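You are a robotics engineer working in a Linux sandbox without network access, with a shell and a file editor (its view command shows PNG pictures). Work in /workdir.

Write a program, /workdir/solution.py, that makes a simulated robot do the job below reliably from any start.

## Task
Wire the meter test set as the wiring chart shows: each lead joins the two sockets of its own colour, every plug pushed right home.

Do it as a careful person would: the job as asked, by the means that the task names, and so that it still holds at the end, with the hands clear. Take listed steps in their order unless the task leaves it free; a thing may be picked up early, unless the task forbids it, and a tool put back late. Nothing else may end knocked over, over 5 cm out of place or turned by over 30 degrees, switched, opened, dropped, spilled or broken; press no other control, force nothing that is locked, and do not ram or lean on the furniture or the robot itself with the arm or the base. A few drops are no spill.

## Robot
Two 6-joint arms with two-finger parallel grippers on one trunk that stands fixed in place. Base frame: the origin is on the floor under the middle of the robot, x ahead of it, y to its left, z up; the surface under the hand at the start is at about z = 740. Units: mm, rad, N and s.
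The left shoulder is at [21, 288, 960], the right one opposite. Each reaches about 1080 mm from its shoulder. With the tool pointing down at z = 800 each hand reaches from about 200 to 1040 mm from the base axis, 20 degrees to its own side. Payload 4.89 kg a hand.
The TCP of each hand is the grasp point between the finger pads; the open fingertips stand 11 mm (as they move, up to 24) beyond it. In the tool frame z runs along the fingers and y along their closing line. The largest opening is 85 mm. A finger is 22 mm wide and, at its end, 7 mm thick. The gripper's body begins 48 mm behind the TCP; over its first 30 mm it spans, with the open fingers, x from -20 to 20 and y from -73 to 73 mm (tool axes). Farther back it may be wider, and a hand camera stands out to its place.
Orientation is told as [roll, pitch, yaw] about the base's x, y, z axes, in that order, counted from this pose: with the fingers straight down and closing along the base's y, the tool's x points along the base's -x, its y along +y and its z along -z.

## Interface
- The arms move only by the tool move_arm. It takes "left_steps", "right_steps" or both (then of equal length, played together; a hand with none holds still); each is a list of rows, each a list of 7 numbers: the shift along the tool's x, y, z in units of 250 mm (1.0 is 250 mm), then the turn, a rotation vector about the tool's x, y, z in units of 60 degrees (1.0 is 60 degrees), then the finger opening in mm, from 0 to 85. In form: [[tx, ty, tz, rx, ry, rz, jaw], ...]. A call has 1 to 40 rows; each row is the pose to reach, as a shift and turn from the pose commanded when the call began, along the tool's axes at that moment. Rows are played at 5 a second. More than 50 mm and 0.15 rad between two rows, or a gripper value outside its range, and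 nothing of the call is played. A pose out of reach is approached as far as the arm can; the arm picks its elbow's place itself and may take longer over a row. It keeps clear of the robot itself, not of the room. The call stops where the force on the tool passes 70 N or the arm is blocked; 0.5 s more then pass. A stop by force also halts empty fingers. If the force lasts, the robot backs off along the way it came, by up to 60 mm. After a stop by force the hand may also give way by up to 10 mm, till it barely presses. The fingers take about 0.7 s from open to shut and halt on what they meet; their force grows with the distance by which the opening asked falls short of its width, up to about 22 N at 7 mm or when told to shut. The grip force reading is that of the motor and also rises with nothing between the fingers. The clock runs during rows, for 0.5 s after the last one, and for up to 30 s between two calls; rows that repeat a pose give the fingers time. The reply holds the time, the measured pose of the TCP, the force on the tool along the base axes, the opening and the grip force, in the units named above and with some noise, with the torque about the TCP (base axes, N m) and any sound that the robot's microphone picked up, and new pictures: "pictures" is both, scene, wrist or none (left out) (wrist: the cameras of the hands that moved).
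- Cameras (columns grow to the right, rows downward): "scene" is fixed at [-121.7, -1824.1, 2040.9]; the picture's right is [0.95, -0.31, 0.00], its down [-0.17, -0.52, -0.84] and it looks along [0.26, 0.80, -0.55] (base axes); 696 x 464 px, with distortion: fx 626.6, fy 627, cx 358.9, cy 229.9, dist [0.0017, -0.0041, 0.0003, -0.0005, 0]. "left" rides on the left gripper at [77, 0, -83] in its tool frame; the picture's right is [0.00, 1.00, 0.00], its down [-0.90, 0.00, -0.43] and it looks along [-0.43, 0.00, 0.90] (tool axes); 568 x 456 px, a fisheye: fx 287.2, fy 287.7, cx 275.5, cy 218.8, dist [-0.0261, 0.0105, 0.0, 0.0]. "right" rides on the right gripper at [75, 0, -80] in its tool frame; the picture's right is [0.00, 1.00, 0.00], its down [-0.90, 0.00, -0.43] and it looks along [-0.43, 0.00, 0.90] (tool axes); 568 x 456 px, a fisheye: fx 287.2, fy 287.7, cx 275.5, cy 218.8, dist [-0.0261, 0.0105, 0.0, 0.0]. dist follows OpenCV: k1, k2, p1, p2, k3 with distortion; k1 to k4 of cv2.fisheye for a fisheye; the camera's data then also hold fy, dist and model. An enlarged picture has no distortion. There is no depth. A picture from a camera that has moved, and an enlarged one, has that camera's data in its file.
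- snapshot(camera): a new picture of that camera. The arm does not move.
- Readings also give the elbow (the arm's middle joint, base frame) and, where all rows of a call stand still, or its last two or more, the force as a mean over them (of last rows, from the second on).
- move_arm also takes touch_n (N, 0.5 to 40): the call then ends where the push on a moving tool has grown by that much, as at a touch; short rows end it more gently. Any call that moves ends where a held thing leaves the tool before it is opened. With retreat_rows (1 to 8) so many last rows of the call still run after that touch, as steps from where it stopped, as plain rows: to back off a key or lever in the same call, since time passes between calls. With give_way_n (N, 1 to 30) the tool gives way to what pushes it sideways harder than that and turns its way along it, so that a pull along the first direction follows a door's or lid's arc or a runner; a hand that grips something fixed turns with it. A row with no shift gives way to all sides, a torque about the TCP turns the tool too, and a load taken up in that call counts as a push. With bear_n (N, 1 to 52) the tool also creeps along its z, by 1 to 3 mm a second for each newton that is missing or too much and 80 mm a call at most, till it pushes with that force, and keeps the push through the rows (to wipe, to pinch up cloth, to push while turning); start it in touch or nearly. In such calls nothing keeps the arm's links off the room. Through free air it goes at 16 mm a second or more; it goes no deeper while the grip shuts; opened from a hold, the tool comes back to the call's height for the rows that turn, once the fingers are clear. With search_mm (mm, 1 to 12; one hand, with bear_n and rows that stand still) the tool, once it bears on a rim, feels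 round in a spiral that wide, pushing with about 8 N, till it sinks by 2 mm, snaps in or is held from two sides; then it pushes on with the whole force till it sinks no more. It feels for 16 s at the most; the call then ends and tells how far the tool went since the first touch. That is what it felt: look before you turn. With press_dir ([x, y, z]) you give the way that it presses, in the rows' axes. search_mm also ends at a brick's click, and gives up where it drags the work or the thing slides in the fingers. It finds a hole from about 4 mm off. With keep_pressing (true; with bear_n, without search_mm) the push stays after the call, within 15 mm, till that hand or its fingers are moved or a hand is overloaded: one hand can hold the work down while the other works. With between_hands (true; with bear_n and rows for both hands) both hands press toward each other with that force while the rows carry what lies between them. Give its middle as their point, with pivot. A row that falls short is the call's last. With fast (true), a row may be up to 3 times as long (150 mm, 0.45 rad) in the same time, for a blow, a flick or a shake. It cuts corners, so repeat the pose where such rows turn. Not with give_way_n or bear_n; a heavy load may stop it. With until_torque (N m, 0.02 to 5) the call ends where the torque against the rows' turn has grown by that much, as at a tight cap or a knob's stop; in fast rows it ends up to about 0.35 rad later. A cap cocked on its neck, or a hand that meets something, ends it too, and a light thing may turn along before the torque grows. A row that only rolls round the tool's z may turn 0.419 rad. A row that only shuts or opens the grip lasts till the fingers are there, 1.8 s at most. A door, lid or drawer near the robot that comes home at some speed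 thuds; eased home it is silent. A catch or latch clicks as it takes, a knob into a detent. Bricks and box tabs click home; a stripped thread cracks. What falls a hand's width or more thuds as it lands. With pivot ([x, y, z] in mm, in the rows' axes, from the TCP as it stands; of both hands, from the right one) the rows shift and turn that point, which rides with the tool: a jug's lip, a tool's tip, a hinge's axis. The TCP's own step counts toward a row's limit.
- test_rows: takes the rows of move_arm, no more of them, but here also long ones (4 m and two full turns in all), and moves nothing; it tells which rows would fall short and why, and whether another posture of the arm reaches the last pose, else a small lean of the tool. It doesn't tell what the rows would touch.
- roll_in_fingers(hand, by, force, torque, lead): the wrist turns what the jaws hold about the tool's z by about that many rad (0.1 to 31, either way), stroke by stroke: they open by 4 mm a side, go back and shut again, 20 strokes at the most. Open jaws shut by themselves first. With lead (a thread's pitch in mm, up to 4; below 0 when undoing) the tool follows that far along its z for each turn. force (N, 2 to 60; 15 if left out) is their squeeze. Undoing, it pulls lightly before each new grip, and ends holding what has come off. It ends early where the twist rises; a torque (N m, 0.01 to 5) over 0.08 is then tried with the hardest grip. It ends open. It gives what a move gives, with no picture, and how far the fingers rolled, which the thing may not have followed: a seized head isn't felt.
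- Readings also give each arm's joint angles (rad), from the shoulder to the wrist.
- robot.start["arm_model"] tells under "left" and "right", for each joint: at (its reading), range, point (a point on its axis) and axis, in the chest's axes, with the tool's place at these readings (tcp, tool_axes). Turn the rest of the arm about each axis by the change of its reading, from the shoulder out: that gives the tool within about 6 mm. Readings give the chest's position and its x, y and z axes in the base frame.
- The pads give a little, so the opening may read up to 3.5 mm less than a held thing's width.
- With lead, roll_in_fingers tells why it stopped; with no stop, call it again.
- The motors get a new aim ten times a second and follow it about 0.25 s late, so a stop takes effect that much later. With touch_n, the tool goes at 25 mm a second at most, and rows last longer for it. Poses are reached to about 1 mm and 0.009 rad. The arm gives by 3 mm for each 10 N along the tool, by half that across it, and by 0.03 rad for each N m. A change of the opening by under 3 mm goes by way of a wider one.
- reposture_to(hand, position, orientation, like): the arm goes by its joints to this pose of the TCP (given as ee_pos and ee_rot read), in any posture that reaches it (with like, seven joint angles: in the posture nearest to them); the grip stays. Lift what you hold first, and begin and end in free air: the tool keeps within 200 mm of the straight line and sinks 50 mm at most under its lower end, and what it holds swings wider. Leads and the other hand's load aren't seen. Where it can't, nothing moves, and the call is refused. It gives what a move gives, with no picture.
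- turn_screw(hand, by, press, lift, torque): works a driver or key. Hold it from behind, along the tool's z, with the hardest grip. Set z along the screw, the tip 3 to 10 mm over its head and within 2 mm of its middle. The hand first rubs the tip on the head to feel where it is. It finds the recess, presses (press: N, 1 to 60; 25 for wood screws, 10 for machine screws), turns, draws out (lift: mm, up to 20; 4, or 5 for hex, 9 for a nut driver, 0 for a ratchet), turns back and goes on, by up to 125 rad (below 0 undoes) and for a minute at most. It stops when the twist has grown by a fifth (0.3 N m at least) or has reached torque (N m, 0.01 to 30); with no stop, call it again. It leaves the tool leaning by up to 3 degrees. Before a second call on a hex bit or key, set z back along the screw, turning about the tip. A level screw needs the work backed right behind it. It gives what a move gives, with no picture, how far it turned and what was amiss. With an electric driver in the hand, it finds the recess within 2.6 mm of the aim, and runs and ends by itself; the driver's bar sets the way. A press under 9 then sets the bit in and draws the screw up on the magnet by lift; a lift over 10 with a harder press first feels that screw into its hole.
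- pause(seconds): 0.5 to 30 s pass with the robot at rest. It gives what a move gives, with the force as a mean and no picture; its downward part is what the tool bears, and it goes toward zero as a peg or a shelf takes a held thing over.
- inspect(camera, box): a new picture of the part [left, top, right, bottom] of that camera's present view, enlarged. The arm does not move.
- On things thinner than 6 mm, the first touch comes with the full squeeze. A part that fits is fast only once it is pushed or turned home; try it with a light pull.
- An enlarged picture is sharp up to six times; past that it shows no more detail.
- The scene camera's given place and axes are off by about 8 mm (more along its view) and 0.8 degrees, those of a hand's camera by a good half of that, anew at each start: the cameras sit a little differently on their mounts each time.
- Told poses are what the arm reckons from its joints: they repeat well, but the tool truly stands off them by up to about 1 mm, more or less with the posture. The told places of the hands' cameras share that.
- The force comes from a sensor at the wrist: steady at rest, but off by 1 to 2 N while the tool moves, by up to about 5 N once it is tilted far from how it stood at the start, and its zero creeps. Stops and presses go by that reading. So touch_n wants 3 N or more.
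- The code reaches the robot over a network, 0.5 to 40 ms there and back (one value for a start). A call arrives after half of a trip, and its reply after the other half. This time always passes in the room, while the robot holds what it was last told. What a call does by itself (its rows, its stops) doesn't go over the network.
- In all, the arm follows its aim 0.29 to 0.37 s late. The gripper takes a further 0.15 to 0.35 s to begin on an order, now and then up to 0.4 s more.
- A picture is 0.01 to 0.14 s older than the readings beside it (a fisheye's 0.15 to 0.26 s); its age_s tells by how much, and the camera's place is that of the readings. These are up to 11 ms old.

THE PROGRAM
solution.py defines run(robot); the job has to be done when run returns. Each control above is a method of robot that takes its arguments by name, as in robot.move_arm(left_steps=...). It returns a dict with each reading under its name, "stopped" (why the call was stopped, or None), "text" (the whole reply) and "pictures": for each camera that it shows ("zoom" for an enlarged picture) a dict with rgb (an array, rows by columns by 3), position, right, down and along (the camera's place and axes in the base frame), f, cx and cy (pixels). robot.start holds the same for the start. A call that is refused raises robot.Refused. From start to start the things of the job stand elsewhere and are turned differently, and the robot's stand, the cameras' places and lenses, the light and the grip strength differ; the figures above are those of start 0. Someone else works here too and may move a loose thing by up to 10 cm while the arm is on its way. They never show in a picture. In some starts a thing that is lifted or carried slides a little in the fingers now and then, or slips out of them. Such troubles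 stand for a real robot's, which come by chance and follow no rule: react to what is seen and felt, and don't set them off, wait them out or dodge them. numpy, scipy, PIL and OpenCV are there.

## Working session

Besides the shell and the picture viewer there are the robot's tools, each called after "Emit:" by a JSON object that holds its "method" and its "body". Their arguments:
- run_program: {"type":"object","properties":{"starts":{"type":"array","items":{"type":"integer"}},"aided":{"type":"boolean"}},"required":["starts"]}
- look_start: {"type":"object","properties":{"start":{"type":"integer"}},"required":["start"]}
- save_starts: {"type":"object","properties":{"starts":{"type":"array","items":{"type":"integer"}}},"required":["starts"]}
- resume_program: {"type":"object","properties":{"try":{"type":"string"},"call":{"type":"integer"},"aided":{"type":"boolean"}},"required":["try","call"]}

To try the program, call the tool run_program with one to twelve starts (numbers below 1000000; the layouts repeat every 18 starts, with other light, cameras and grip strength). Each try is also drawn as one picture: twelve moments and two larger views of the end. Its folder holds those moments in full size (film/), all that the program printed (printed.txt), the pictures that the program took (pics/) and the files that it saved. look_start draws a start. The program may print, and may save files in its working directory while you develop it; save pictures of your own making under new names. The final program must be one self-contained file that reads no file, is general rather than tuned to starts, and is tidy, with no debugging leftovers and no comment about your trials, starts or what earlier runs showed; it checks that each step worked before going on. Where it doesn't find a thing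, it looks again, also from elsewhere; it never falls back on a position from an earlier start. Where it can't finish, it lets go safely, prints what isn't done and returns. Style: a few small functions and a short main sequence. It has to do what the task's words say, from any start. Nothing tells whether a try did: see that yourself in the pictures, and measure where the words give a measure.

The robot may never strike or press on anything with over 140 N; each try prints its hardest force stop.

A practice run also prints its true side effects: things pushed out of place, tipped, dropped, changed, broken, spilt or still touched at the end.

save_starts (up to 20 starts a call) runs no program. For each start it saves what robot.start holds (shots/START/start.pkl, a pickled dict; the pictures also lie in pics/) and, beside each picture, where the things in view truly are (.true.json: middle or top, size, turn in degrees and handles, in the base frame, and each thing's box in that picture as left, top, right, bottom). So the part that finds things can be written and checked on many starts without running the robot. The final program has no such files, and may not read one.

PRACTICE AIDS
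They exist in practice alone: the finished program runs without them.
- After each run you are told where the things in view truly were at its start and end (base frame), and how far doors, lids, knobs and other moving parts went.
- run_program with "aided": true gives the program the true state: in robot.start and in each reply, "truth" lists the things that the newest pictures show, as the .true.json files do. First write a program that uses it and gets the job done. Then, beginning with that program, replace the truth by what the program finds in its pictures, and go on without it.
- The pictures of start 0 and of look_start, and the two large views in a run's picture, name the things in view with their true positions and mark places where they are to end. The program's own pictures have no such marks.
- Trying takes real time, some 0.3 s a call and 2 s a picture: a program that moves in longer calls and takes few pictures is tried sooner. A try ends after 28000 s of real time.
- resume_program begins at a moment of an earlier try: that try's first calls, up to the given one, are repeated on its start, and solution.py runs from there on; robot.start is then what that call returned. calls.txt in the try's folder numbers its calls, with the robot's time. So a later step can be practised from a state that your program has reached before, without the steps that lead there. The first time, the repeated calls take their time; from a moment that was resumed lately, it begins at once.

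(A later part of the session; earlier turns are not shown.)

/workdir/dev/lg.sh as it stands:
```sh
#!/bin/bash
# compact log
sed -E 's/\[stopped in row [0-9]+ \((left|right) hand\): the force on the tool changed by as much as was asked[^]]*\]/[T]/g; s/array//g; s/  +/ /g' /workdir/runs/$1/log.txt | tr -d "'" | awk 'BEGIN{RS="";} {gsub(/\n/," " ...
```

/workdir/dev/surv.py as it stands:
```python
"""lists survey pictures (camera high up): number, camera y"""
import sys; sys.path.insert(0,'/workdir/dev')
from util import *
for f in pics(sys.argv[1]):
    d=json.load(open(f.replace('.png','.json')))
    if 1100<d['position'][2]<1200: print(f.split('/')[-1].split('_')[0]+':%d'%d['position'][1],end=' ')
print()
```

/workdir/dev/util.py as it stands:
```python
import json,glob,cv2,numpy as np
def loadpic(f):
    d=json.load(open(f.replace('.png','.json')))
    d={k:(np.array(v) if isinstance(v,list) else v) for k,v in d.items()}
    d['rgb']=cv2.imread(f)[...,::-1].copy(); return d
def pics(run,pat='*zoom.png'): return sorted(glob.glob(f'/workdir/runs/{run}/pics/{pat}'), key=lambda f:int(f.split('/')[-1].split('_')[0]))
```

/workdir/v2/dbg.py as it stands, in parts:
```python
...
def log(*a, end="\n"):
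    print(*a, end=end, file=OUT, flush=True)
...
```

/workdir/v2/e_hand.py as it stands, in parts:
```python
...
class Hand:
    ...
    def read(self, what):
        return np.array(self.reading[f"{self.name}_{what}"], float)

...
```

Emit:
{"method": "run_program", "body": {"starts": [34,22,18,19]}}

```text
start 34: the program ran to its end; ended at 1290 s after 557 calls; force stops 0; side effects: none; picture: runs/014_start34/film.png
truly, at the start (base frame, mm): brown test lead middle [456.0, -227.0, 743.0]; brown test plug middle [426.0, -108.0, 746.0], turned 7.0 degrees; brown test plug middle [465.0, -104.0, 746.0], turned 7.0 degrees; black test lead middle [359.0, -83.0, 745.0]; black test plug middle [391.0, 36.0, 746.0], turned -26.0 degrees; black test plug middle [428.0, 19.0, 746.0], turned -26.0 degrees; grey test lead middle [320.0, -454.0, 744.0]; grey test plug middle [436.0, -415.0, 746.0], turned -79.0 degrees; grey test plug middle [443.0, -454.0, 746.0], turned -80.0 degrees; blue test lead middle [464.0, 99.0, 745.0]; blue test plug middle [419.0, 210.0, 746.0], turned 23.0 degrees; blue test plug middle [476.0, 224.0, 746.0], turned 12.0 degrees; red test lead middle [424.0, 184.0, 743.0]; red test plug middle [376.0, 296.0, 746.0], turned 15.0 degrees; red test plug middle [415.0, 307.0, 746.0], turned 15.0 degrees; yellow test lead middle [334.0, -173.0, 748.0]
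truly, at the end (base frame, mm): brown test lead middle [465.0, 108.0, 763.0]; brown test plug middle [576.0, 218.0, 782.0], turned -84.0 degrees; brown test plug middle [568.0, 3.0, 782.0], turned -90.0 degrees; black test lead middle [468.0, 70.0, 760.0]; black test plug middle [579.0, 184.0, 782.0], turned -85.0 degrees; black test plug middle [568.0, -31.0, 782.0], turned -90.0 degrees; grey test lead middle [501.0, 49.0, 775.0]; grey test plug middle [583.0, 150.0, 782.0], turned -81.0 degrees; grey test plug middle [568.0, -65.0, 782.0], turned -90.0 degrees; blue test lead middle [462.0, 86.0, 759.0]; blue test plug middle [586.0, 116.0, 782.0], turned -84.0 degrees; blue test plug middle [568.0, 37.0, 782.0], turned -90.0 degrees; red test lead middle [474.0, -187.0, 766.0]; red test plug middle [568.0, -280.0, 782.0], turned -91.0 degrees; red test plug middle [568.0, -99.0, 782.0], turned -90.0 degrees; yellow test lead middle [504.0, -247.0, 762.0]
retries: yellow yellow yellow yellow yellow

start 22: the program ran to its end; ended at 1163 s after 466 calls; force stops 0; side effects: none; picture: runs/014_start22/film.png
truly, at the start (base frame, mm): brown test lead middle [591.0, -126.0, 743.0]; brown test plug middle [578.0, -5.0, 746.0], turned -3.0 degrees; brown test plug middle [618.0, -7.0, 746.0], turned -3.0 degrees; black test lead middle [522.0, 20.0, 744.0]; black test plug middle [547.0, 140.0, 746.0], turned -21.0 degrees; black test plug middle [585.0, 125.0, 746.0], turned -21.0 degrees; grey test lead middle [492.0, -331.0, 744.0]; grey test plug middle [613.0, -320.0, 746.0], turned -93.0 degrees; grey test plug middle [611.0, -360.0, 746.0], turned -94.0 degrees; blue test lead middle [603.0, 165.0, 743.0]; blue test plug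 middle [632.0, 284.0, 746.0], turned -23.0 degrees; blue test plug middle [669.0, 268.0, 746.0], turned -23.0 degrees; red test lead middle [482.0, 172.0, 743.0]; red test plug middle [478.0, 294.0, 746.0], turned -7.0 degrees; red test plug middle [517.0, 289.0, 746.0], turned -7.0 degrees; yellow test lead middle [513.0, -48.0, 744.0]
truly, at the end (base frame, mm): brown test lead middle [625.0, 225.0, 763.0]; brown test plug middle [736.0, 321.0, 782.0], turned -91.0 degrees; brown test plug middle [730.0, 113.0, 782.0], turned -95.0 degrees; black test lead middle [630.0, 189.0, 767.0]; black test plug middle [727.0, 79.0, 782.0], turned 84.0 degrees; black test plug middle [735.0, 287.0, 782.0], turned -92.0 degrees; grey test lead middle [643.0, 162.0, 765.0]; grey test plug middle [734.0, 253.0, 782.0], turned -92.0 degrees; grey test plug middle [724.0, 45.0, 782.0], turned -95.0 degrees; blue test lead middle [663.0, 242.0, 768.0]; blue test plug middle [733.0, 219.0, 782.0], turned -94.0 degrees; blue test plug middle [732.0, 147.0, 782.0], turned -94.0 degrees; red test lead middle [613.0, -80.0, 761.0]; red test plug middle [722.0, 11.0, 782.0], turned -96.0 degrees; red test plug middle [720.0, -178.0, 782.0], turned 112.0 degrees; yellow test lead middle [638.0, -129.0, 763.0]
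retries: blue brown black grey

start 18: the program ran to its end; ended at 980 s after 403 calls; force stops 0; side effects: none; picture: runs/014_start18/film.png
truly, at the start (base frame, mm): brown test lead middle [497.0, -214.0, 743.0]; brown test plug middle [434.0, -109.0, 746.0], turned 24.0 degrees; brown test plug middle [470.0, -93.0, 746.0], turned 24.0 degrees; black test lead middle [380.0, -145.0, 744.0]; black test plug middle [370.0, -24.0, 746.0], turned -3.0 degrees; black test plug middle [411.0, -26.0, 746.0], turned -3.0 degrees; grey test lead middle [345.0, -418.0, 744.0]; grey test plug middle [467.0, -409.0, 746.0], turned -95.0 degrees; grey test plug middle [464.0, -449.0, 746.0], turned -95.0 degrees; blue test lead middle [425.0, 123.0, 744.0]; blue test plug middle [457.0, 240.0, 746.0], turned -24.0 degrees; blue test plug middle [493.0, 224.0, 746.0], turned -24.0 degrees; red test lead middle [402.0, 138.0, 745.0]; red test plug middle [376.0, 257.0, 746.0], turned 4.0 degrees; red test plug middle [416.0, 260.0, 746.0], turned 4.0 degrees; yellow test lead middle [317.0, -145.0, 743.0]
truly, at the end (base frame, mm): brown test lead middle [521.0, 123.0, 771.0]; brown test plug middle [560.0, 211.0, 782.0], turned -76.0 degrees; brown test plug middle [601.0, 11.0, 782.0], turned -95.0 degrees; black test lead middle [518.0, 85.0, 761.0]; black test plug middle [569.0, 178.0, 782.0], turned -73.0 degrees; black test plug middle [598.0, -23.0, 782.0], turned -95.0 degrees; grey test lead middle [494.0, 36.0, 769.0]; grey test plug middle [595.0, -57.0, 782.0], turned -95.0 degrees; grey test plug middle [577.0, 145.0, 782.0], turned -76.0 degrees; blue test lead middle [489.0, 85.0, 759.0]; blue test plug middle [604.0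, 45.0, 782.0], turned 82.0 degrees; blue test plug middle [586.0, 112.0, 782.0], turned -74.0 degrees; red test lead middle [493.0, -185.0, 772.0]; red test plug middle [587.0, -280.0, 782.0], turned -88.0 degrees; red test plug middle [592.0, -91.0, 782.0], turned -96.0 degrees; yellow test lead middle [503.0, -231.0, 767.0]
retries:

start 19: the program ran to its end; ended at 1201 s after 488 calls; force stops 0; side effects: none; picture: runs/014_start19/film.png
truly, at the start (base frame, mm): brown test lead middle [544.0, -50.0, 745.0]; brown test plug middle [538.0, 72.0, 746.0], turned -6.0 degrees; brown test plug middle [580.0, 68.0, 746.0], turned -6.0 degrees; black test lead middle [494.0, -50.0, 748.0]; black test plug middle [471.0, 71.0, 746.0], turned -15.0 degrees; black test plug middle [510.0, 71.0, 746.0], turned 0.0 degrees; grey test lead middle [439.0, -356.0, 744.0]; grey test plug middle [550.0, -306.0, 746.0], turned -75.0 degrees; grey test plug middle [561.0, -345.0, 746.0], turned -75.0 degrees; blue test lead middle [546.0, 182.0, 743.0]; blue test plug middle [541.0, 304.0, 746.0], turned -7.0 degrees; blue test plug middle [583.0, 299.0, 746.0], turned -8.0 degrees; red test lead middle [533.0, 292.0, 744.0]; red test plug middle [497.0, 407.0, 746.0], turned 11.0 degrees; red test plug middle [538.0, 415.0, 746.0], turned 11.0 degrees; yellow test lead middle [448.0, 23.0, 743.0]
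truly, at the end (base frame, mm): brown test lead middle [596.0, 204.0, 774.0]; brown test plug middle [694.0, 319.0, 782.0], turned 96.0 degrees; brown test plug middle [688.0, 111.0, 782.0], turned -91.0 degrees; black test lead middle [585.0, 184.0, 768.0]; black test plug middle [697.0, 285.0, 782.0], turned -85.0 degrees; black test plug middle [688.0, 77.0, 782.0], turned -91.0 degrees; grey test lead middle [598.0, 145.0, 772.0]; grey test plug middle [687.0, 43.0, 782.0], turned -91.0 degrees; grey test plug middle [701.0, 251.0, 782.0], turned -86.0 degrees; blue test lead middle [624.0, 239.0, 765.0]; blue test plug middle [689.0, 145.0, 782.0], turned -91.0 degrees; blue test plug middle [704.0, 217.0, 782.0], turned -84.0 degrees; red test lead middle [592.0, -81.0, 771.0]; red test plug middle [697.0, -169.0, 782.0], turned -90.0 degrees; red test plug middle [686.0, 9.0, 782.0], turned -91.0 degrees; yellow test lead middle [605.0, -127.0, 764.0]
retries: brown brown brown brown
```

```bash
cd /workdir; python3 dev/sm.py 014 | cut -c1-700; grep -o "TOP[^s]*spot \[[^]]*\]" runs/014_start34/log.txt; python3 - <<'E'
import cv2,glob,numpy as np
fs=sorted(glob.glob('/workdir/runs/014_start34/watch*.png'))+sorted(glob.glob('/workdir/runs/014_start22/watch*.png'))
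ims=[]
for f in fs[:30]:
    a=cv2.imread(f); a=cv2.resize(a,(320,320)); cv2.putText(a,f[-16:-4],(5,20),0,0.6,(0,255,255),2); ims.append(a)
while len(ims)%6: ims.append(ims[0]*0)
cv2.imwrite('/workdir/v/m.png',np.vstack([np.hstack(ims[i:i+6]) for i in range(0,len(ims),6)]))
E
```

```text
== 014_start18 misfit ['0.07', '0.05'] n 14 minpanel 0.51 minheld 0.65 mingapscore 0.54 snaps 14
   last gaps -0.5 -0.4 -0.2 -0.3 -0.5 -0.1 -0.2 -0.2 -0.1 -0.4 -0.4 -0.1 -0.4 -0.3 -0.4 -0.3
== 014_start19 misfit ['0.07', '0.09'] n 19 minpanel 0.62 minheld 0.58 mingapscore 0.56 snaps 15
   last gaps -0.5 -0.0 -0.2 -0.1 0.1 0.4 -0.3 -0.1 -0.1 -0.0 -0.2 -0.2 -0.1 -0.5 -0.8 -0.5
   BROWN 0 t253 c106 S l 138 [(0.83, 453, 122, 90)] | H l (0.95) room [ 8. 19.5] DRAG l [452.2 94. ] (0.80, ([453.2, 93. ])) [T] down 10.2 open 12 
   BROWN 1 t267 c116 S l 138 [(0.89, 455, 123, 90)] | H l (0.96) room [10. 19.5] [T] down 6.8 open 18 
   BROWN 2 t281 c124 S l 138 [(0.76, 456, 123, 90)] S l 5 [(0.76, 455, 122, 90)] S l 335 [] S r -344 [] | H l (0.97) room [13.5 19.5] DRAG l [511.2 -24. ] (0.82, ([531.2, -31.5])) [T] down 2.7 open 12 set down [628.8 283.7] at [629.2 283.6] [-0.3 -3.9 -0.4] 
   BROWN 3 t333 c147 S l 138 [(0.88, 468, 201, 220)] S l 29 [(0.92, 470, 203, 220)] DRAG l [497.2 223.4] (1.00, ([500.2, 226.4])) [T] down -0.4 open 12 set down [516. 96.8] at [516.3 97.1] [-0.8 -0.9 -1. ] [T] 
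   BROWN 4 t360 c161 REPLUG panel 0.83 [ 0. -0.2 -0.1] gap 0.68 0.0 [pop] held 0.69 [ 0.4 0.1 -0.3] p1 jaw 12.1 [-0.1 -0.3 -1.5] -> meter TOP [ 617.5 111.7 1220. ] [ 0.2 0.8 -0.9] jaw 12.1 spot [486.2 140.4] panel 0.78 [-0.1 0.1 0. ] held 0.70 [ 1. -0.2 0. ] p-0 jaw 12.1 [-0.2 -0.4 -0.6] [snap] search [19. 0.4 0.1] True roll 0.00 g-0.4 
   RED 0 t1102 c429 S l 1 .. gap 0.62 -0.5  g-0.0 g-0.2 g-0.1 g0.1 g0.4 PRESS 15 g-0.3 g-0.1 g-0.1 g-0.0 g-0.2 g-0.2 g-0.1 g-0.5 g-0.8 g-0.5 
== 014_start22 misfit ['0.06', '0.10'] n 18 minpanel 0.59 minheld 0.57 mingapscore 0.55 snaps 14
   last gaps -0.4 -0.4 -0.3 -0.1 -0.5 -0.4 -0.0 -0.2 -0.1 -0.3 -0.5 -0.1 -0.2 -0.5 -0.7 -0.4
   BLUE 0 t132 c60 S l 164 [(0.96, 527, 149, 40)] | H l (0.98) room [15. 12.] DRAG l [530.7 27.2] (1.00, ([530.2, 28.7])) [T] down -0.6 open 12 set down [576.7 342.2] at [576.9 340.7] [ 2.2 -3.5 0.3] 
   BLUE 1 t171 c75 S l 164 [(0.83, 597, 266, 310)] | H l (0.96) room [16. 19.5] [T] down -0.8 open 18 held 0.63 [ 4.5 -0.6 -0.5] p0 -> source panel 0.69 [-0.6 0.1 0.1] held 0.60 [ 3.8 0.6 -0.4] p0 [snap] search [20.2 1.6 -1.2] True roll 0.00 panel 0.87 [-0.1 -0.1 -0.2] gap 0.71 -0.5 
   BROWN 0 t296 c125 S l 107 [(0.89, 542, 75, 80)] | H l (0.94) room [19.5 7.5] DRAG l [540.7 12.8] (0.93, ([541.2, 11.8])) [T] down 0.4 open 12 set down [558.4 289.4] at [558.1 290.1] [ 0.7 -1.9 -0.7] 
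   BROWN 1 t328 c140 S l 107 [] S l 419 [(0.90, 553, 353, 80)] | H l (0.97) room [19.5 12. ] [T] down 2.2 open 18 held 0.73 [-5.1 1.4 -0.6] p4 -> source panel 0.76 [ 0.7 -0.1 0.4] held 0.68 [-5.7 -1.3 -1. ] p4 [snap] search [18.2 0.1 -1.3] True roll 0.00 panel 0.87 [ 0.2 -0. -0.2] gap 0.68 -0.6 
   BLACK 0 t459 c188 S l 142 [(0.83, 522, 159, 330)] | H l (0.96) room [19.5 9. ] DRAG l [481.5 195.7] (0.99, ([483.5, 194.2])) [T] down 0.3 open 12 set down [549.6 28.6] at [549.8 29.3] [ 0.5 -1.8 -0.7] 
   BLACK 1 t489 c202 S l 142 [(0.82, 569, -15, 300)] | H l (0.97) room [19.5 19.5] [T] down 0.0 open 21 held 0.74 [-0.1 -0.6 0.4] p1 -> source panel 0.71 [-0.5 0.3 -0. ] held 0.66 [-0.9 0.4 0.4] p0 [snap] search [19.7 -0. -0.2] True roll 0.00 panel 0.80 [ 0.2 -0.3 -0. ] gap 0.63 -0.5 
   GREY 0 t541 c223 S l 35 [] S l 373 [] S r -306 [(0.85, 608, -319, 0), (0.84, 606, -359, 0)] | H r (0.93) room [19.5 19.5] [T] down -1.1 open 21 held 0.71 [-0.5 0.5 -4.8] p-15 set down [464.3 -96. ] at [464.5 -96.1] [-0.3 -0.7 0. ] [T] 
   GREY 1 t583 c243 S r -306 [(0.79, 604, -360, 320)] | H r (0.93) room [19.5 19.5] [T] down -0.2 open 21 held 0.68 [-0. 0.1 -1.4] p1 -> meter TOP [ 597.4 -359. 1220. ] [0.1 0.3 0. ] jaw 11.5 spot [466.1 -96.2] panel 0.75 [0.5 0. 0. ] held 0.66 [ 0. 0.7 -1.3] p1 [snap] search [18.8 0.7 0.4] True roll 0.00 panel 0.81 [-0.2 -0.3 0.1] gap 0.63 -0.4 
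== 014_start34 misfit ['0.06', '0.06'] n 20 minpanel 0.64 minheld 0.52 mingapscore 0.50 snaps 15
   last gaps -0.2 0.1 -0.5 -0.0 0.0 -0.2 -0.1 0.3 -0.4 -0.3 0.6 -0.4 -0.3 -0.1 -0.6 -0.6
   YELLOW 0 t571 c232 S r -99 [(0.83, 348, -45, 160), (0.75, 384, -77, 119)] | H r (0.74) room [19.5 13. ] DRAG r [ 407.1 -121.4] (1.00, ([ 402.1, -111.9])) [T] down 0.4 open 12 set down [ 324.9 -186.1] at [ 324.1 -186.3] [0.1 0. 0.2] 
   YELLOW 1 t599 c246 S r -99 [(0.94, 266, -114, 150), (0.84, 304, -149, 119)] | H r (0.79) room [19.5 14.5] [T] down -0.7 open 18 held 0.53 [ 3.1 0.3 -2. ] p0 -> meter TOP [ 306.6 -159.1 1218.9] [0.4 0. 0. ] jaw 11.6 spot [ 368.1 -108.4] panel 0.72 [-0.3 0.2 -0.1] held 0.52 [ 3.3 -0.3 -2.6] p-1 search [17.2 0.1 -0.9] False roll 0.00 panel 0.74 [ 0.1 -0. 0. ] gap 0.61 2.6 PRESS 15 g2.2 PRESS 18 [snap] g2.9 PRESS 22 g2.7 
   YELLOW 0 t712 c292 S r -108 [] S r -415 [] S l 264 [] DRAG r [ 448.2 -210.4] (1.00, ([ 451.2, -224.4])) [T] down -0.7 open 12 set down [ 351.5 -317.3] [T] at [ 434.8 -243.8] [2.6 2.4 0.5] 
   YELLOW 1 t744 c310 S r -108 [] S r -369 [] S l 310 [] DRAG r [ 459.2 -244.4] (1.00, ([ 477.7, -242.4])) [T] down 0.5 open 12 set down [ 347.3 -315.6] [T] at [ 455.8 -254.6] [-0.2 1. 0.4] 
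   YELLOW 2 t774 c328 S r -108 [] S r 226 [] S r -453 [] DRAG r [ 413.2 -210.4] (1.00, ([ 411.7, -207.4])) [T] down -0.7 open 12 set down [ 350.7 -317.5] [T] at [ 410.3 -216.5] [2.5 2.3 0.6] 
   YELLOW 3 t804 c344 S r -108 [] S r -429 [] S r 250 [] DRAG r [ 431.2 -224.4] (1.00, ([ 444.7, -225.4])) [T] down 0.4 open 12 set down [ 347.1 -314.9] [T] at [ 401.6 -264.3] [2.4 2.9 0.8] 
   YELLOW 4 t836 c360 REPLUG panel 0.86 [-0.4 0.4 -0.1] gap 0.54 11.7 [pop] held 0.61 [ 4.4 -0. -2.4] p-3 jaw 11.6 [-0.5 0.2 -0.1] -> meter TOP [ 484.5 -134.3 1220.3] [-0.3 0.6 0. ] jaw 11.6 spot [ 350.2 -133.4] panel 0.74 [ 0.3 -0.4 0.2] held 0.63 [ 5.4 -0.2 -3.4] p-4 jaw 11.6 [-0.6 0.2 0.4] search [16. 0.5 -1.1] False roll 0.00 [snap] g0.1 
   YELLOW 0 t903 c382 S r .. gap 0.61 1.2 P RESS 15 [snap] g-0.8 
   RED 0 t1189 c492 S l 5 .. gap 0.71 -0.6  g-0.2 g0.1 g-0.5 g-0.0 g0.0 g-0.2 g-0.1 g0.3 PRESS 15 g-0.4 g-0.3 g0.6 PRESS 15 g-0.4 g-0.3 g-0.1 g-0.6 g-0.6 
TOP [ 476.2  214.9 1219.3] [ 0.6 -0.2 -0.4] jaw 11.6 spot [355.2  54.5]
TOP [ 460.2 -105.9 1219.2] [0.3 0.  0.3] jaw 11.6 spot [325.7  15.5]
TOP [ 422.5   10.  1219.6] [ 0.1 -0.1 -0.7] jaw 11.6 spot [379.6 -58.1]
TOP [ 433.6 -456.1 1219.5] [ 0.   0.  -0.5] jaw 11.6 spot [ 350.1 -205.5]
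TOP [ 306.6 -159.1 1218.9] [0.4 0.  0. ] jaw 11.6 spot [ 368.1 -108.4]
TOP [ 484.5 -134.3 1220.3] [-0.3  0.6  0. ] jaw 11.6 spot [ 350.2 -133.4]
TOP [ 324.7  249.2 1219.2] [ 0.3  0.9 -0.5] jaw 11.6 spot [346.2  54.5]
TOP [ 417.1  296.4 1219.6] [ 0.4 -1.  -1.4] jaw 11.6 spot [346.2  54.5]
```

View /workdir/v/m.png

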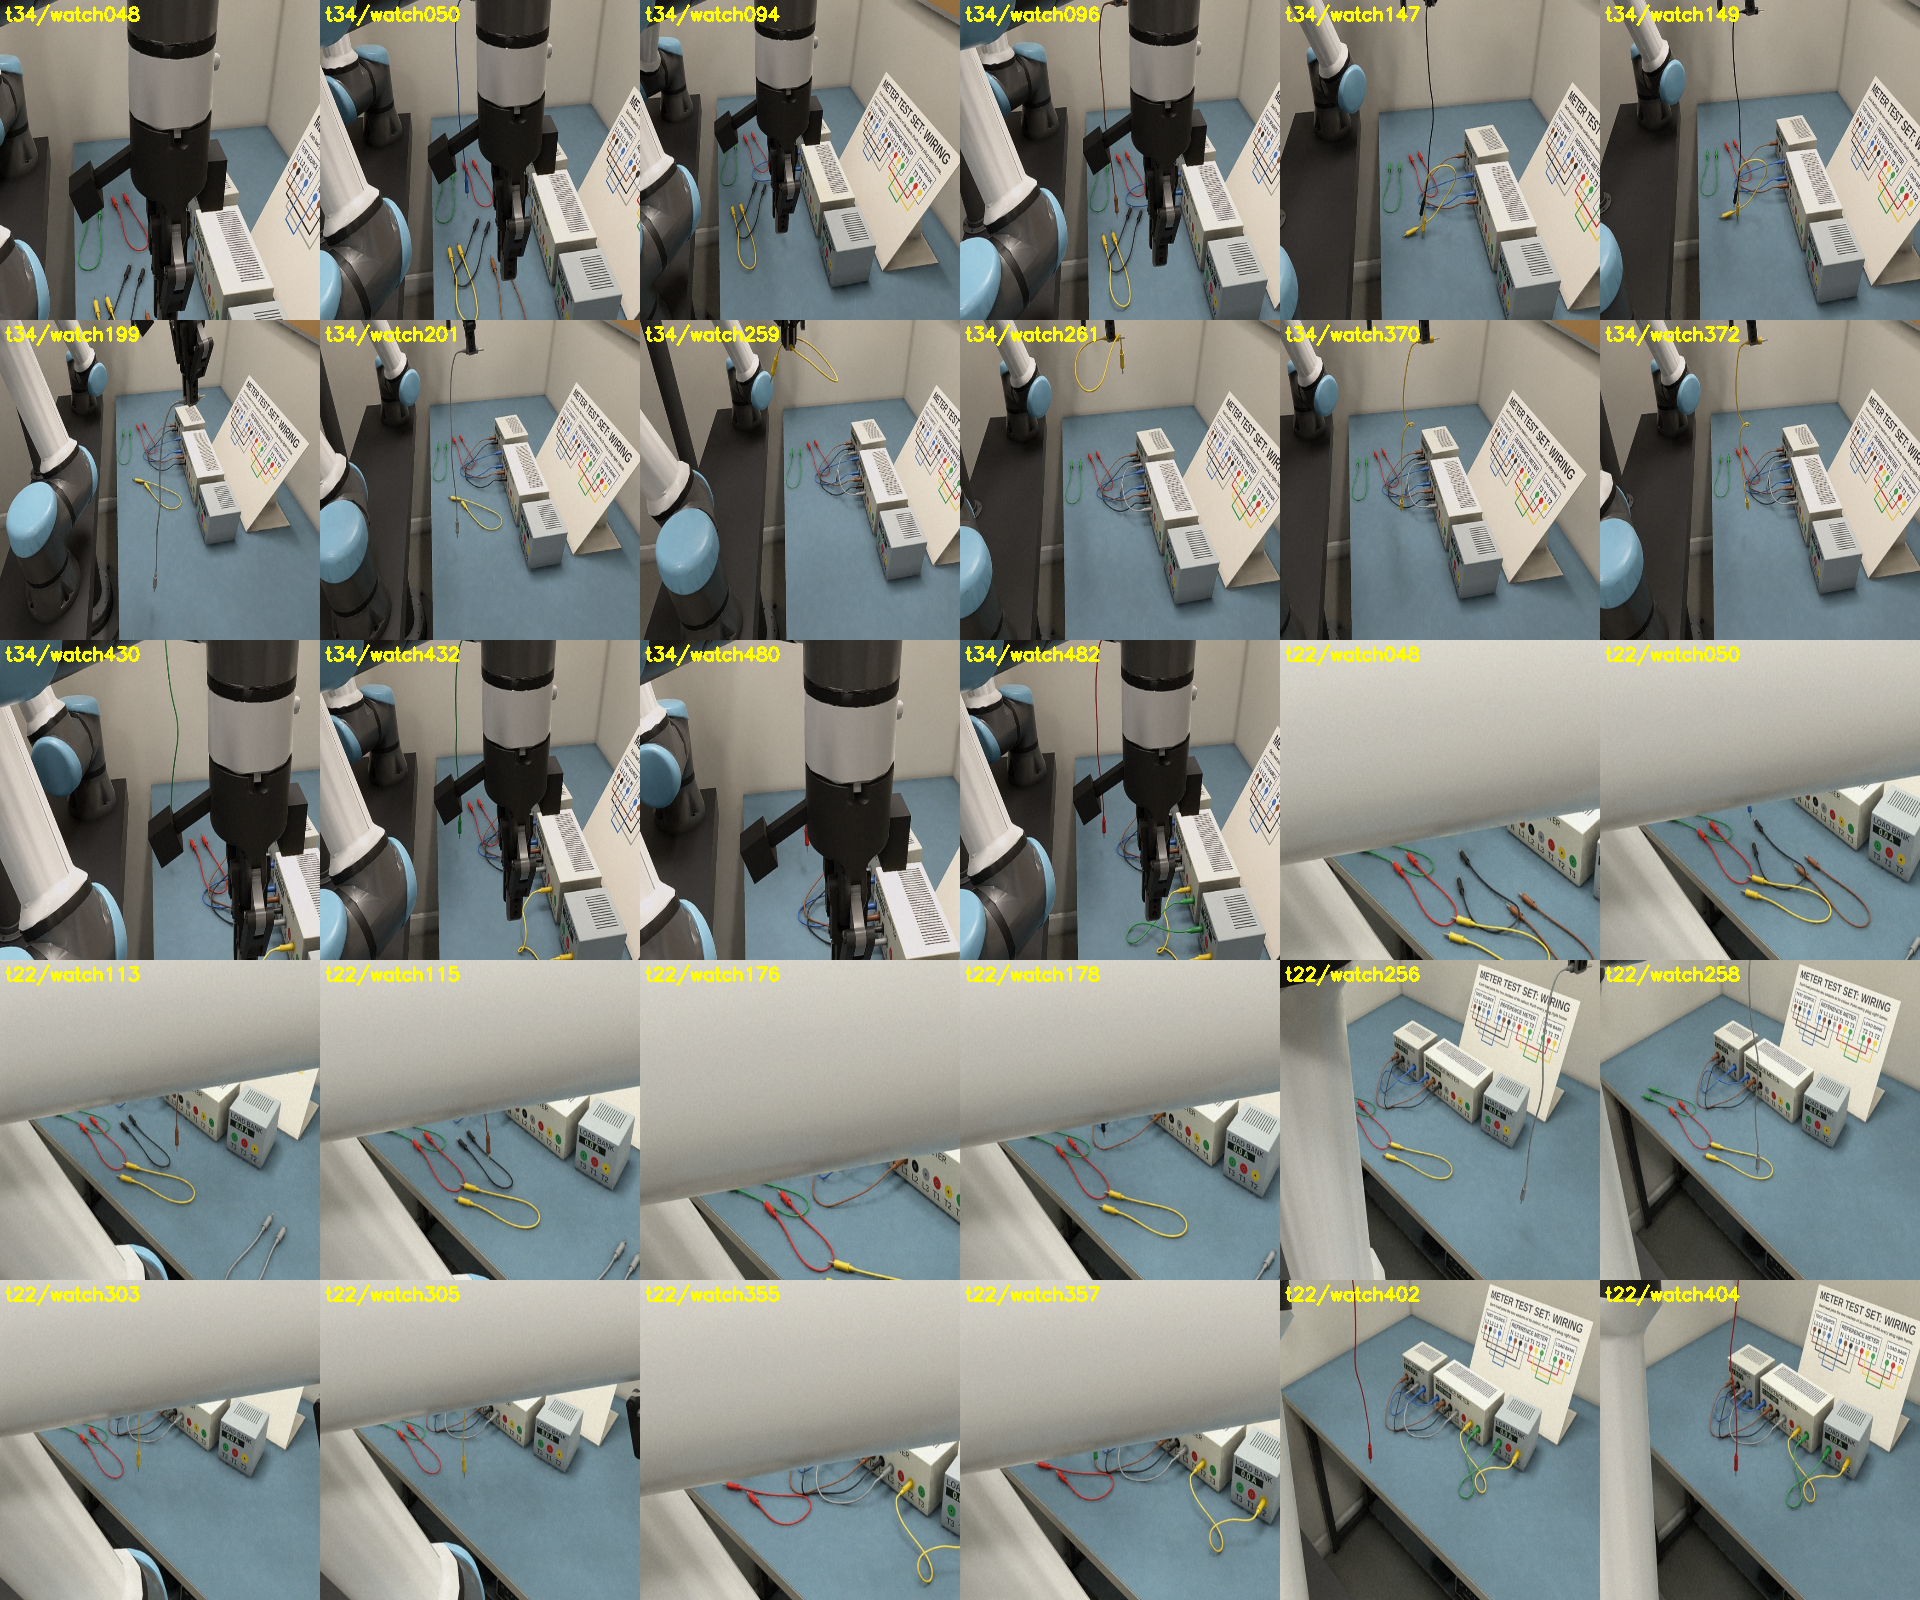

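```bash
cd /workdir; python3 - <<'E'
import re,glob
for run in sorted(glob.glob('runs/014_*')):
    t=open(run+'/log.txt').read(); print(run, re.findall(r'\] \d\.\d\d (\[[^]]*\])',t)[0])
    parts=re.split(r'\n(?=[A-Z]{3,} \d+ t\d+)',t)
    for a,b in zip(parts,parts[1:]):
        m=re.search(r'spot \[([^]]*)\]',a)
        if m and 'TOP' in a:
            f=re.search(r"\('(\S+)', (-?\d+), (-?\d+), (\d+)\)",b); r=re.search(r'room \[([^]]*)\]',b)
            sp=[float(v) for v in m[1].split()]
            print('  ',a.split()[0],sp,f and (f[1],int(f[2])-round(sp[0]),int(f[3])-round(sp[1]),f[4]),r and r[1])
E
python3 dev/surv.py 014_start19; python3 dev/surv.py 014_start22;  python3 dev/surv.py 014_start34
```

```text
runs/014_start18 [607.2 -57.1 782.6  -0.1]
   BLUE [329.2, 62.7] ('0.90', 13, 17, '230') 19.5 19.5
   BROWN [336.0, 43.7] ('0.95', -1, 9, '190') 19.5 19.5
   BLACK [336.2, 43.2] ('0.92', -6, 9, '190') 19.5 19.5
   GREY [385.1, -197.3] ('0.77', -3, 26, '270') 19.5 19.5
   YELLOW [371.2, -125.1] ('1.00', -42, -13, '119') 19.5 19.5
   GREEN [332.5, 62.5] ('0.98', 7, -22, '110') 19.5 19.5
   RED [374.5, 62.5] ('1.00', 1, -27, '100') 19.5 19.5
runs/014_start19 [699.8  43.4 782.3  -0. ]
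   BLUE [471.9, 163.0] ('1.00', -3, 30, '250') 19.5 19.5
   BROWN [486.6, 139.0] ('0.83', -34, -17, '90')  8.  19.5
   BROWN [486.2, 140.4] ('0.90', -34, 20, '70') 19.5 19.5
   BLACK [481.1, 142.4] ('0.74', 11, -31, '110') 19.5 19.5
   GREY [470.0, -96.7] ('0.76', -3, 23, '270') 19.5 19.5
   YELLOW [469.0, -24.8] ('0.99', -32, -3, '110') 19.5 19.5
   GREEN [467.8, 162.7] ('0.99', -4, -33, '100') 19.5 19.5
   RED [469.8, 162.7] ('0.88', 1, -23, '100') 19.5 19.5
runs/014_start22 [736.2  43.9 782.7  -0.1]
   BLUE [552.1, 164.2] ('0.96', -25, -15, '40') 15. 12.
   BROWN [547.7, 107.8] ('0.89', -6, -33, '80') 19.5  7.5
   BLACK [550.7, 142.7] ('0.83', -29, 16, '330') 19.5  9. 
   GREY [466.1, -96.2] ('0.76', 9, -11, '170') 19.5 16.5
   YELLOW [501.5, -24.1] ('0.83', -14, -10, '100') 19.5 19.5
   GREEN [552.4, 172.0] ('0.92', -21, -34, '70') 19.5 19.5
   RED [503.4, 10.2] ('0.89', -14, 29, '260') 19.5 19.5
runs/014_start34 [579.5 -65.4 782.2  -0. ]
   BLUE [355.2, 54.5] ('0.88', -17, 20, '90') 19.5 19.5
   BROWN [325.7, 15.5] ('0.91', -35, 23, '90') 19.5 19.5
   BLACK [379.6, -58.1] ('0.89', -42, -36, '130') 19.5 19.5
   GREY [350.1, -205.5] ('0.88', -12, 25, '260') 19.5 19.5
   YELLOW [368.1, -108.4] None None
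   YELLOW [350.2, -133.4] ('0.87', 4, -21, '59') 19.5 19.5
   GREEN [346.2, 54.5] ('0.93', -1, -29, '100') 19.5 19.5
   RED [346.2, 54.5] ('0.86', 5, -23, '100') 19.5 19.5
042:42 046:373 078:164 102:194 131:139 142:139 151:140 153:6 155:337 159:-343 177:140 179:30 217:141 240:161 267:143 290:112 292:374 295:-305 322:-97 345:5 372:-22 395:-27 397:-307 400:373 427:162 450:116 453:373 479:164 
042:44 046:373 078:163 096:164 120:265 122:372 125:42 154:107 171:106 173:418 196:352 223:142 239:142 261:34 263:373 267:-305 283:-305 310:-96 334:1 360:-25 383:-34 386:-306 389:373 415:172 438:107 465:9 
042:-65 046:263 078:54 102:75 132:15 156:38 158:-66 160:264 163:-415 192:-57 214:-64 218:263 221:-415 248:-206 271:-99 286:-98 335:-107 337:-414 340:264 353:-109 356:-369 359:310 372:-106 374:228 376:-452 389:-108 391:-428 393:251 429:-134 458:-155 460:-65 462:-415 465:263 491:53 514:3 517:263 544:54 
```

```bash
cd /workdir; for r in runs/01[0-4]_*; do dev/lg.sh $(basename $r) | grep -oE ".{160}(left the tool|no plug|thud).{60}" | sed "s|^|$(basename $r): |" ; done | cut -c1-300; echo; for r in runs/01[0-4]_*; do dev/lg.sh $(basename $r) | grep -oE "held [0-9.]+ \[[^]]*\] p-?(1[0-9]|[6-9]|2[0-9]) " | tr '\n' ';' | sed "s|^|$(basename $r): |"; echo; done | grep held
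```

```text
010_start13: 0 t508 c277 S l 159 [(0.99, 404, 255, 110)] | H l (1.00, ([-1. , -0.5]), 0) room [19.5 19.5] [T] down 0.0 open 21 [stopped in row 5 (left hand): the held thing left the tool; the commanded pose is now the measured one] no plug, jaw 0
010_start14: K 0 t165 c96 S l -36 [(0.89, 362, -42, 110)] | H l (0.92, ([-0.5, 1.5]), 0) room [15.5 19.5] [T] down 4.9 open 18 [stopped in row 3 (left hand): the held thing left the tool; the commanded pose is now the measured one] no plug, jaw 0
011_start9: .68, 614, 197, 90)] S l 356 [(0.69, 614, 196, 90)] S l 26 [(0.71, 614, 196, 90)] S r -323 [] | H r (0.78, ([0.5, 0. ]), 2) room [7.5 7.5] [T] down 12.1 open 15 no plug, jaw 1.6 set down [503.4 80.7] [T] [T]  BLUE 2 t398 c218 S 
011_start9: T]  BLUE 4 t472 c257 S l 26 [(0.68, 613, 194, 90)] S l 360 [(0.61, 612, 196, 90)] S r -319 [] | H r (0.80, ([0. , 0.5]), 2) room [7.5 7.5] [T] down 9.8 open 15 no plug, jaw 2.3 set down [497.4 80.7] [T] [T]  BLUE 5 t504 c275 S 
012_start15: 508 c239 S l 150 [(0.99, 378, 215, 110)] | H r (0.99, ([ 1.5, -2. ]), 0) room [19.5 19.5] [T] down -0.1 open 21 [!stopped in row 5 (right hand): the held thing left the tool; the commanded pose is now the measured one] no plug, jaw 0
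012_start16: m [ 7.5 19.5] DRAG l [460.1 93.2] (0.82, ([451.6, 96.2])) [T] down 0.2 open 12 set down [ 354.9 -129.6] [T] at [394.5 -38. ] [1.1 0.3 0.2]  YELLOW 1 t523 c252 [thud] S l 82 [(0.97, 402, 71, 59)] | H r (0.97, ([ 1.5, -1.5]), 
012_start16:   -> load [T] set down [ 348.9 -275.4] [T] at [ 444.2 -291. ] [ 2.7 9.3 -1.3] [T] panel 0.82 [-0.3 0. 0.2] gap 0.26 None panel 0.68 [0.4 0. 0. ] gap 0.24 None [thud] [!stopped in row 1 (right hand): the held thing left the t
013_start16: 5] [T] down 2.6 open 18 held 0.73 [-4. -0.3 -2.5] p3 jaw 11.6 [-1.1 0.1 0.6]  -> load [T] set down [ 368.9 -152.2] [T] at [ 454. -282.8] [ 1.8 9.3 -2.1] [pop] [thud] panel 0.94 [-0.1 -0.2 -0. ] gap 0.26 None panel 0.92 [ 0.1

010_start13: held 0.62 [2.6 0.3 2.3] p-6 ;held 0.48 [ 3.3 -0. 1.5] p-7 ;
011_start2: held 0.58 [ 2.3 0.5 -1.9] p6 ;held 0.56 [ 3.1 -0.4 -2. ] p6 ;
012_start16: held 0.51 [ 8.6 -1.4 -3.2] p13 ;held 0.47 [ 8.8 0.6 -5. ] p8 ;
012_start4: held 0.72 [ 1.8 -0.1 -1.2] p-12 ;held 0.61 [ 1.4 1.1 -1.3] p-12 ;
012_start9: held 0.68 [-3. 0.1 1.4] p8 ;held 0.65 [-2.9 -0.1 1. ] p8 ;
013_start16: held 0.55 [ 9.2 -0.1 -4.4] p14 ;held 0.70 [-0. -0.5 0.3] p-10 ;held 0.63 [-0.7 0.5 1. ] p-9 ;
014_start18: held 0.70 [-1.7 -1. -1.2] p-7 ;
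014_start19: held 0.73 [-0.2 -0.3 1.7] p6 ;held 0.69 [-4.9 -1.2 2.7] p6 ;held 0.59 [-4.2 1.3 2.7] p6 ;
014_start22: held 0.71 [-0.5 0.5 -4.8] p-15 ;
```

```bash
cd /workdir; python3 dev/top.py 014_start34 350 -110 130 3 192 214 248 271 286 389; cp v/m.png v/m1.png; python3 dev/top.py 014_start19 540 120 170 3 42 102 131 151 177 217;  python3 -c "
import cv2,numpy as np
a=cv2.imread('/workdir/v/m.png');b=cv2.imread('/workdir/v/m1.png');cv2.imwrite('/workdir/v/m.png',np.vstack([b,a]))"
```

```text
(no output)
```

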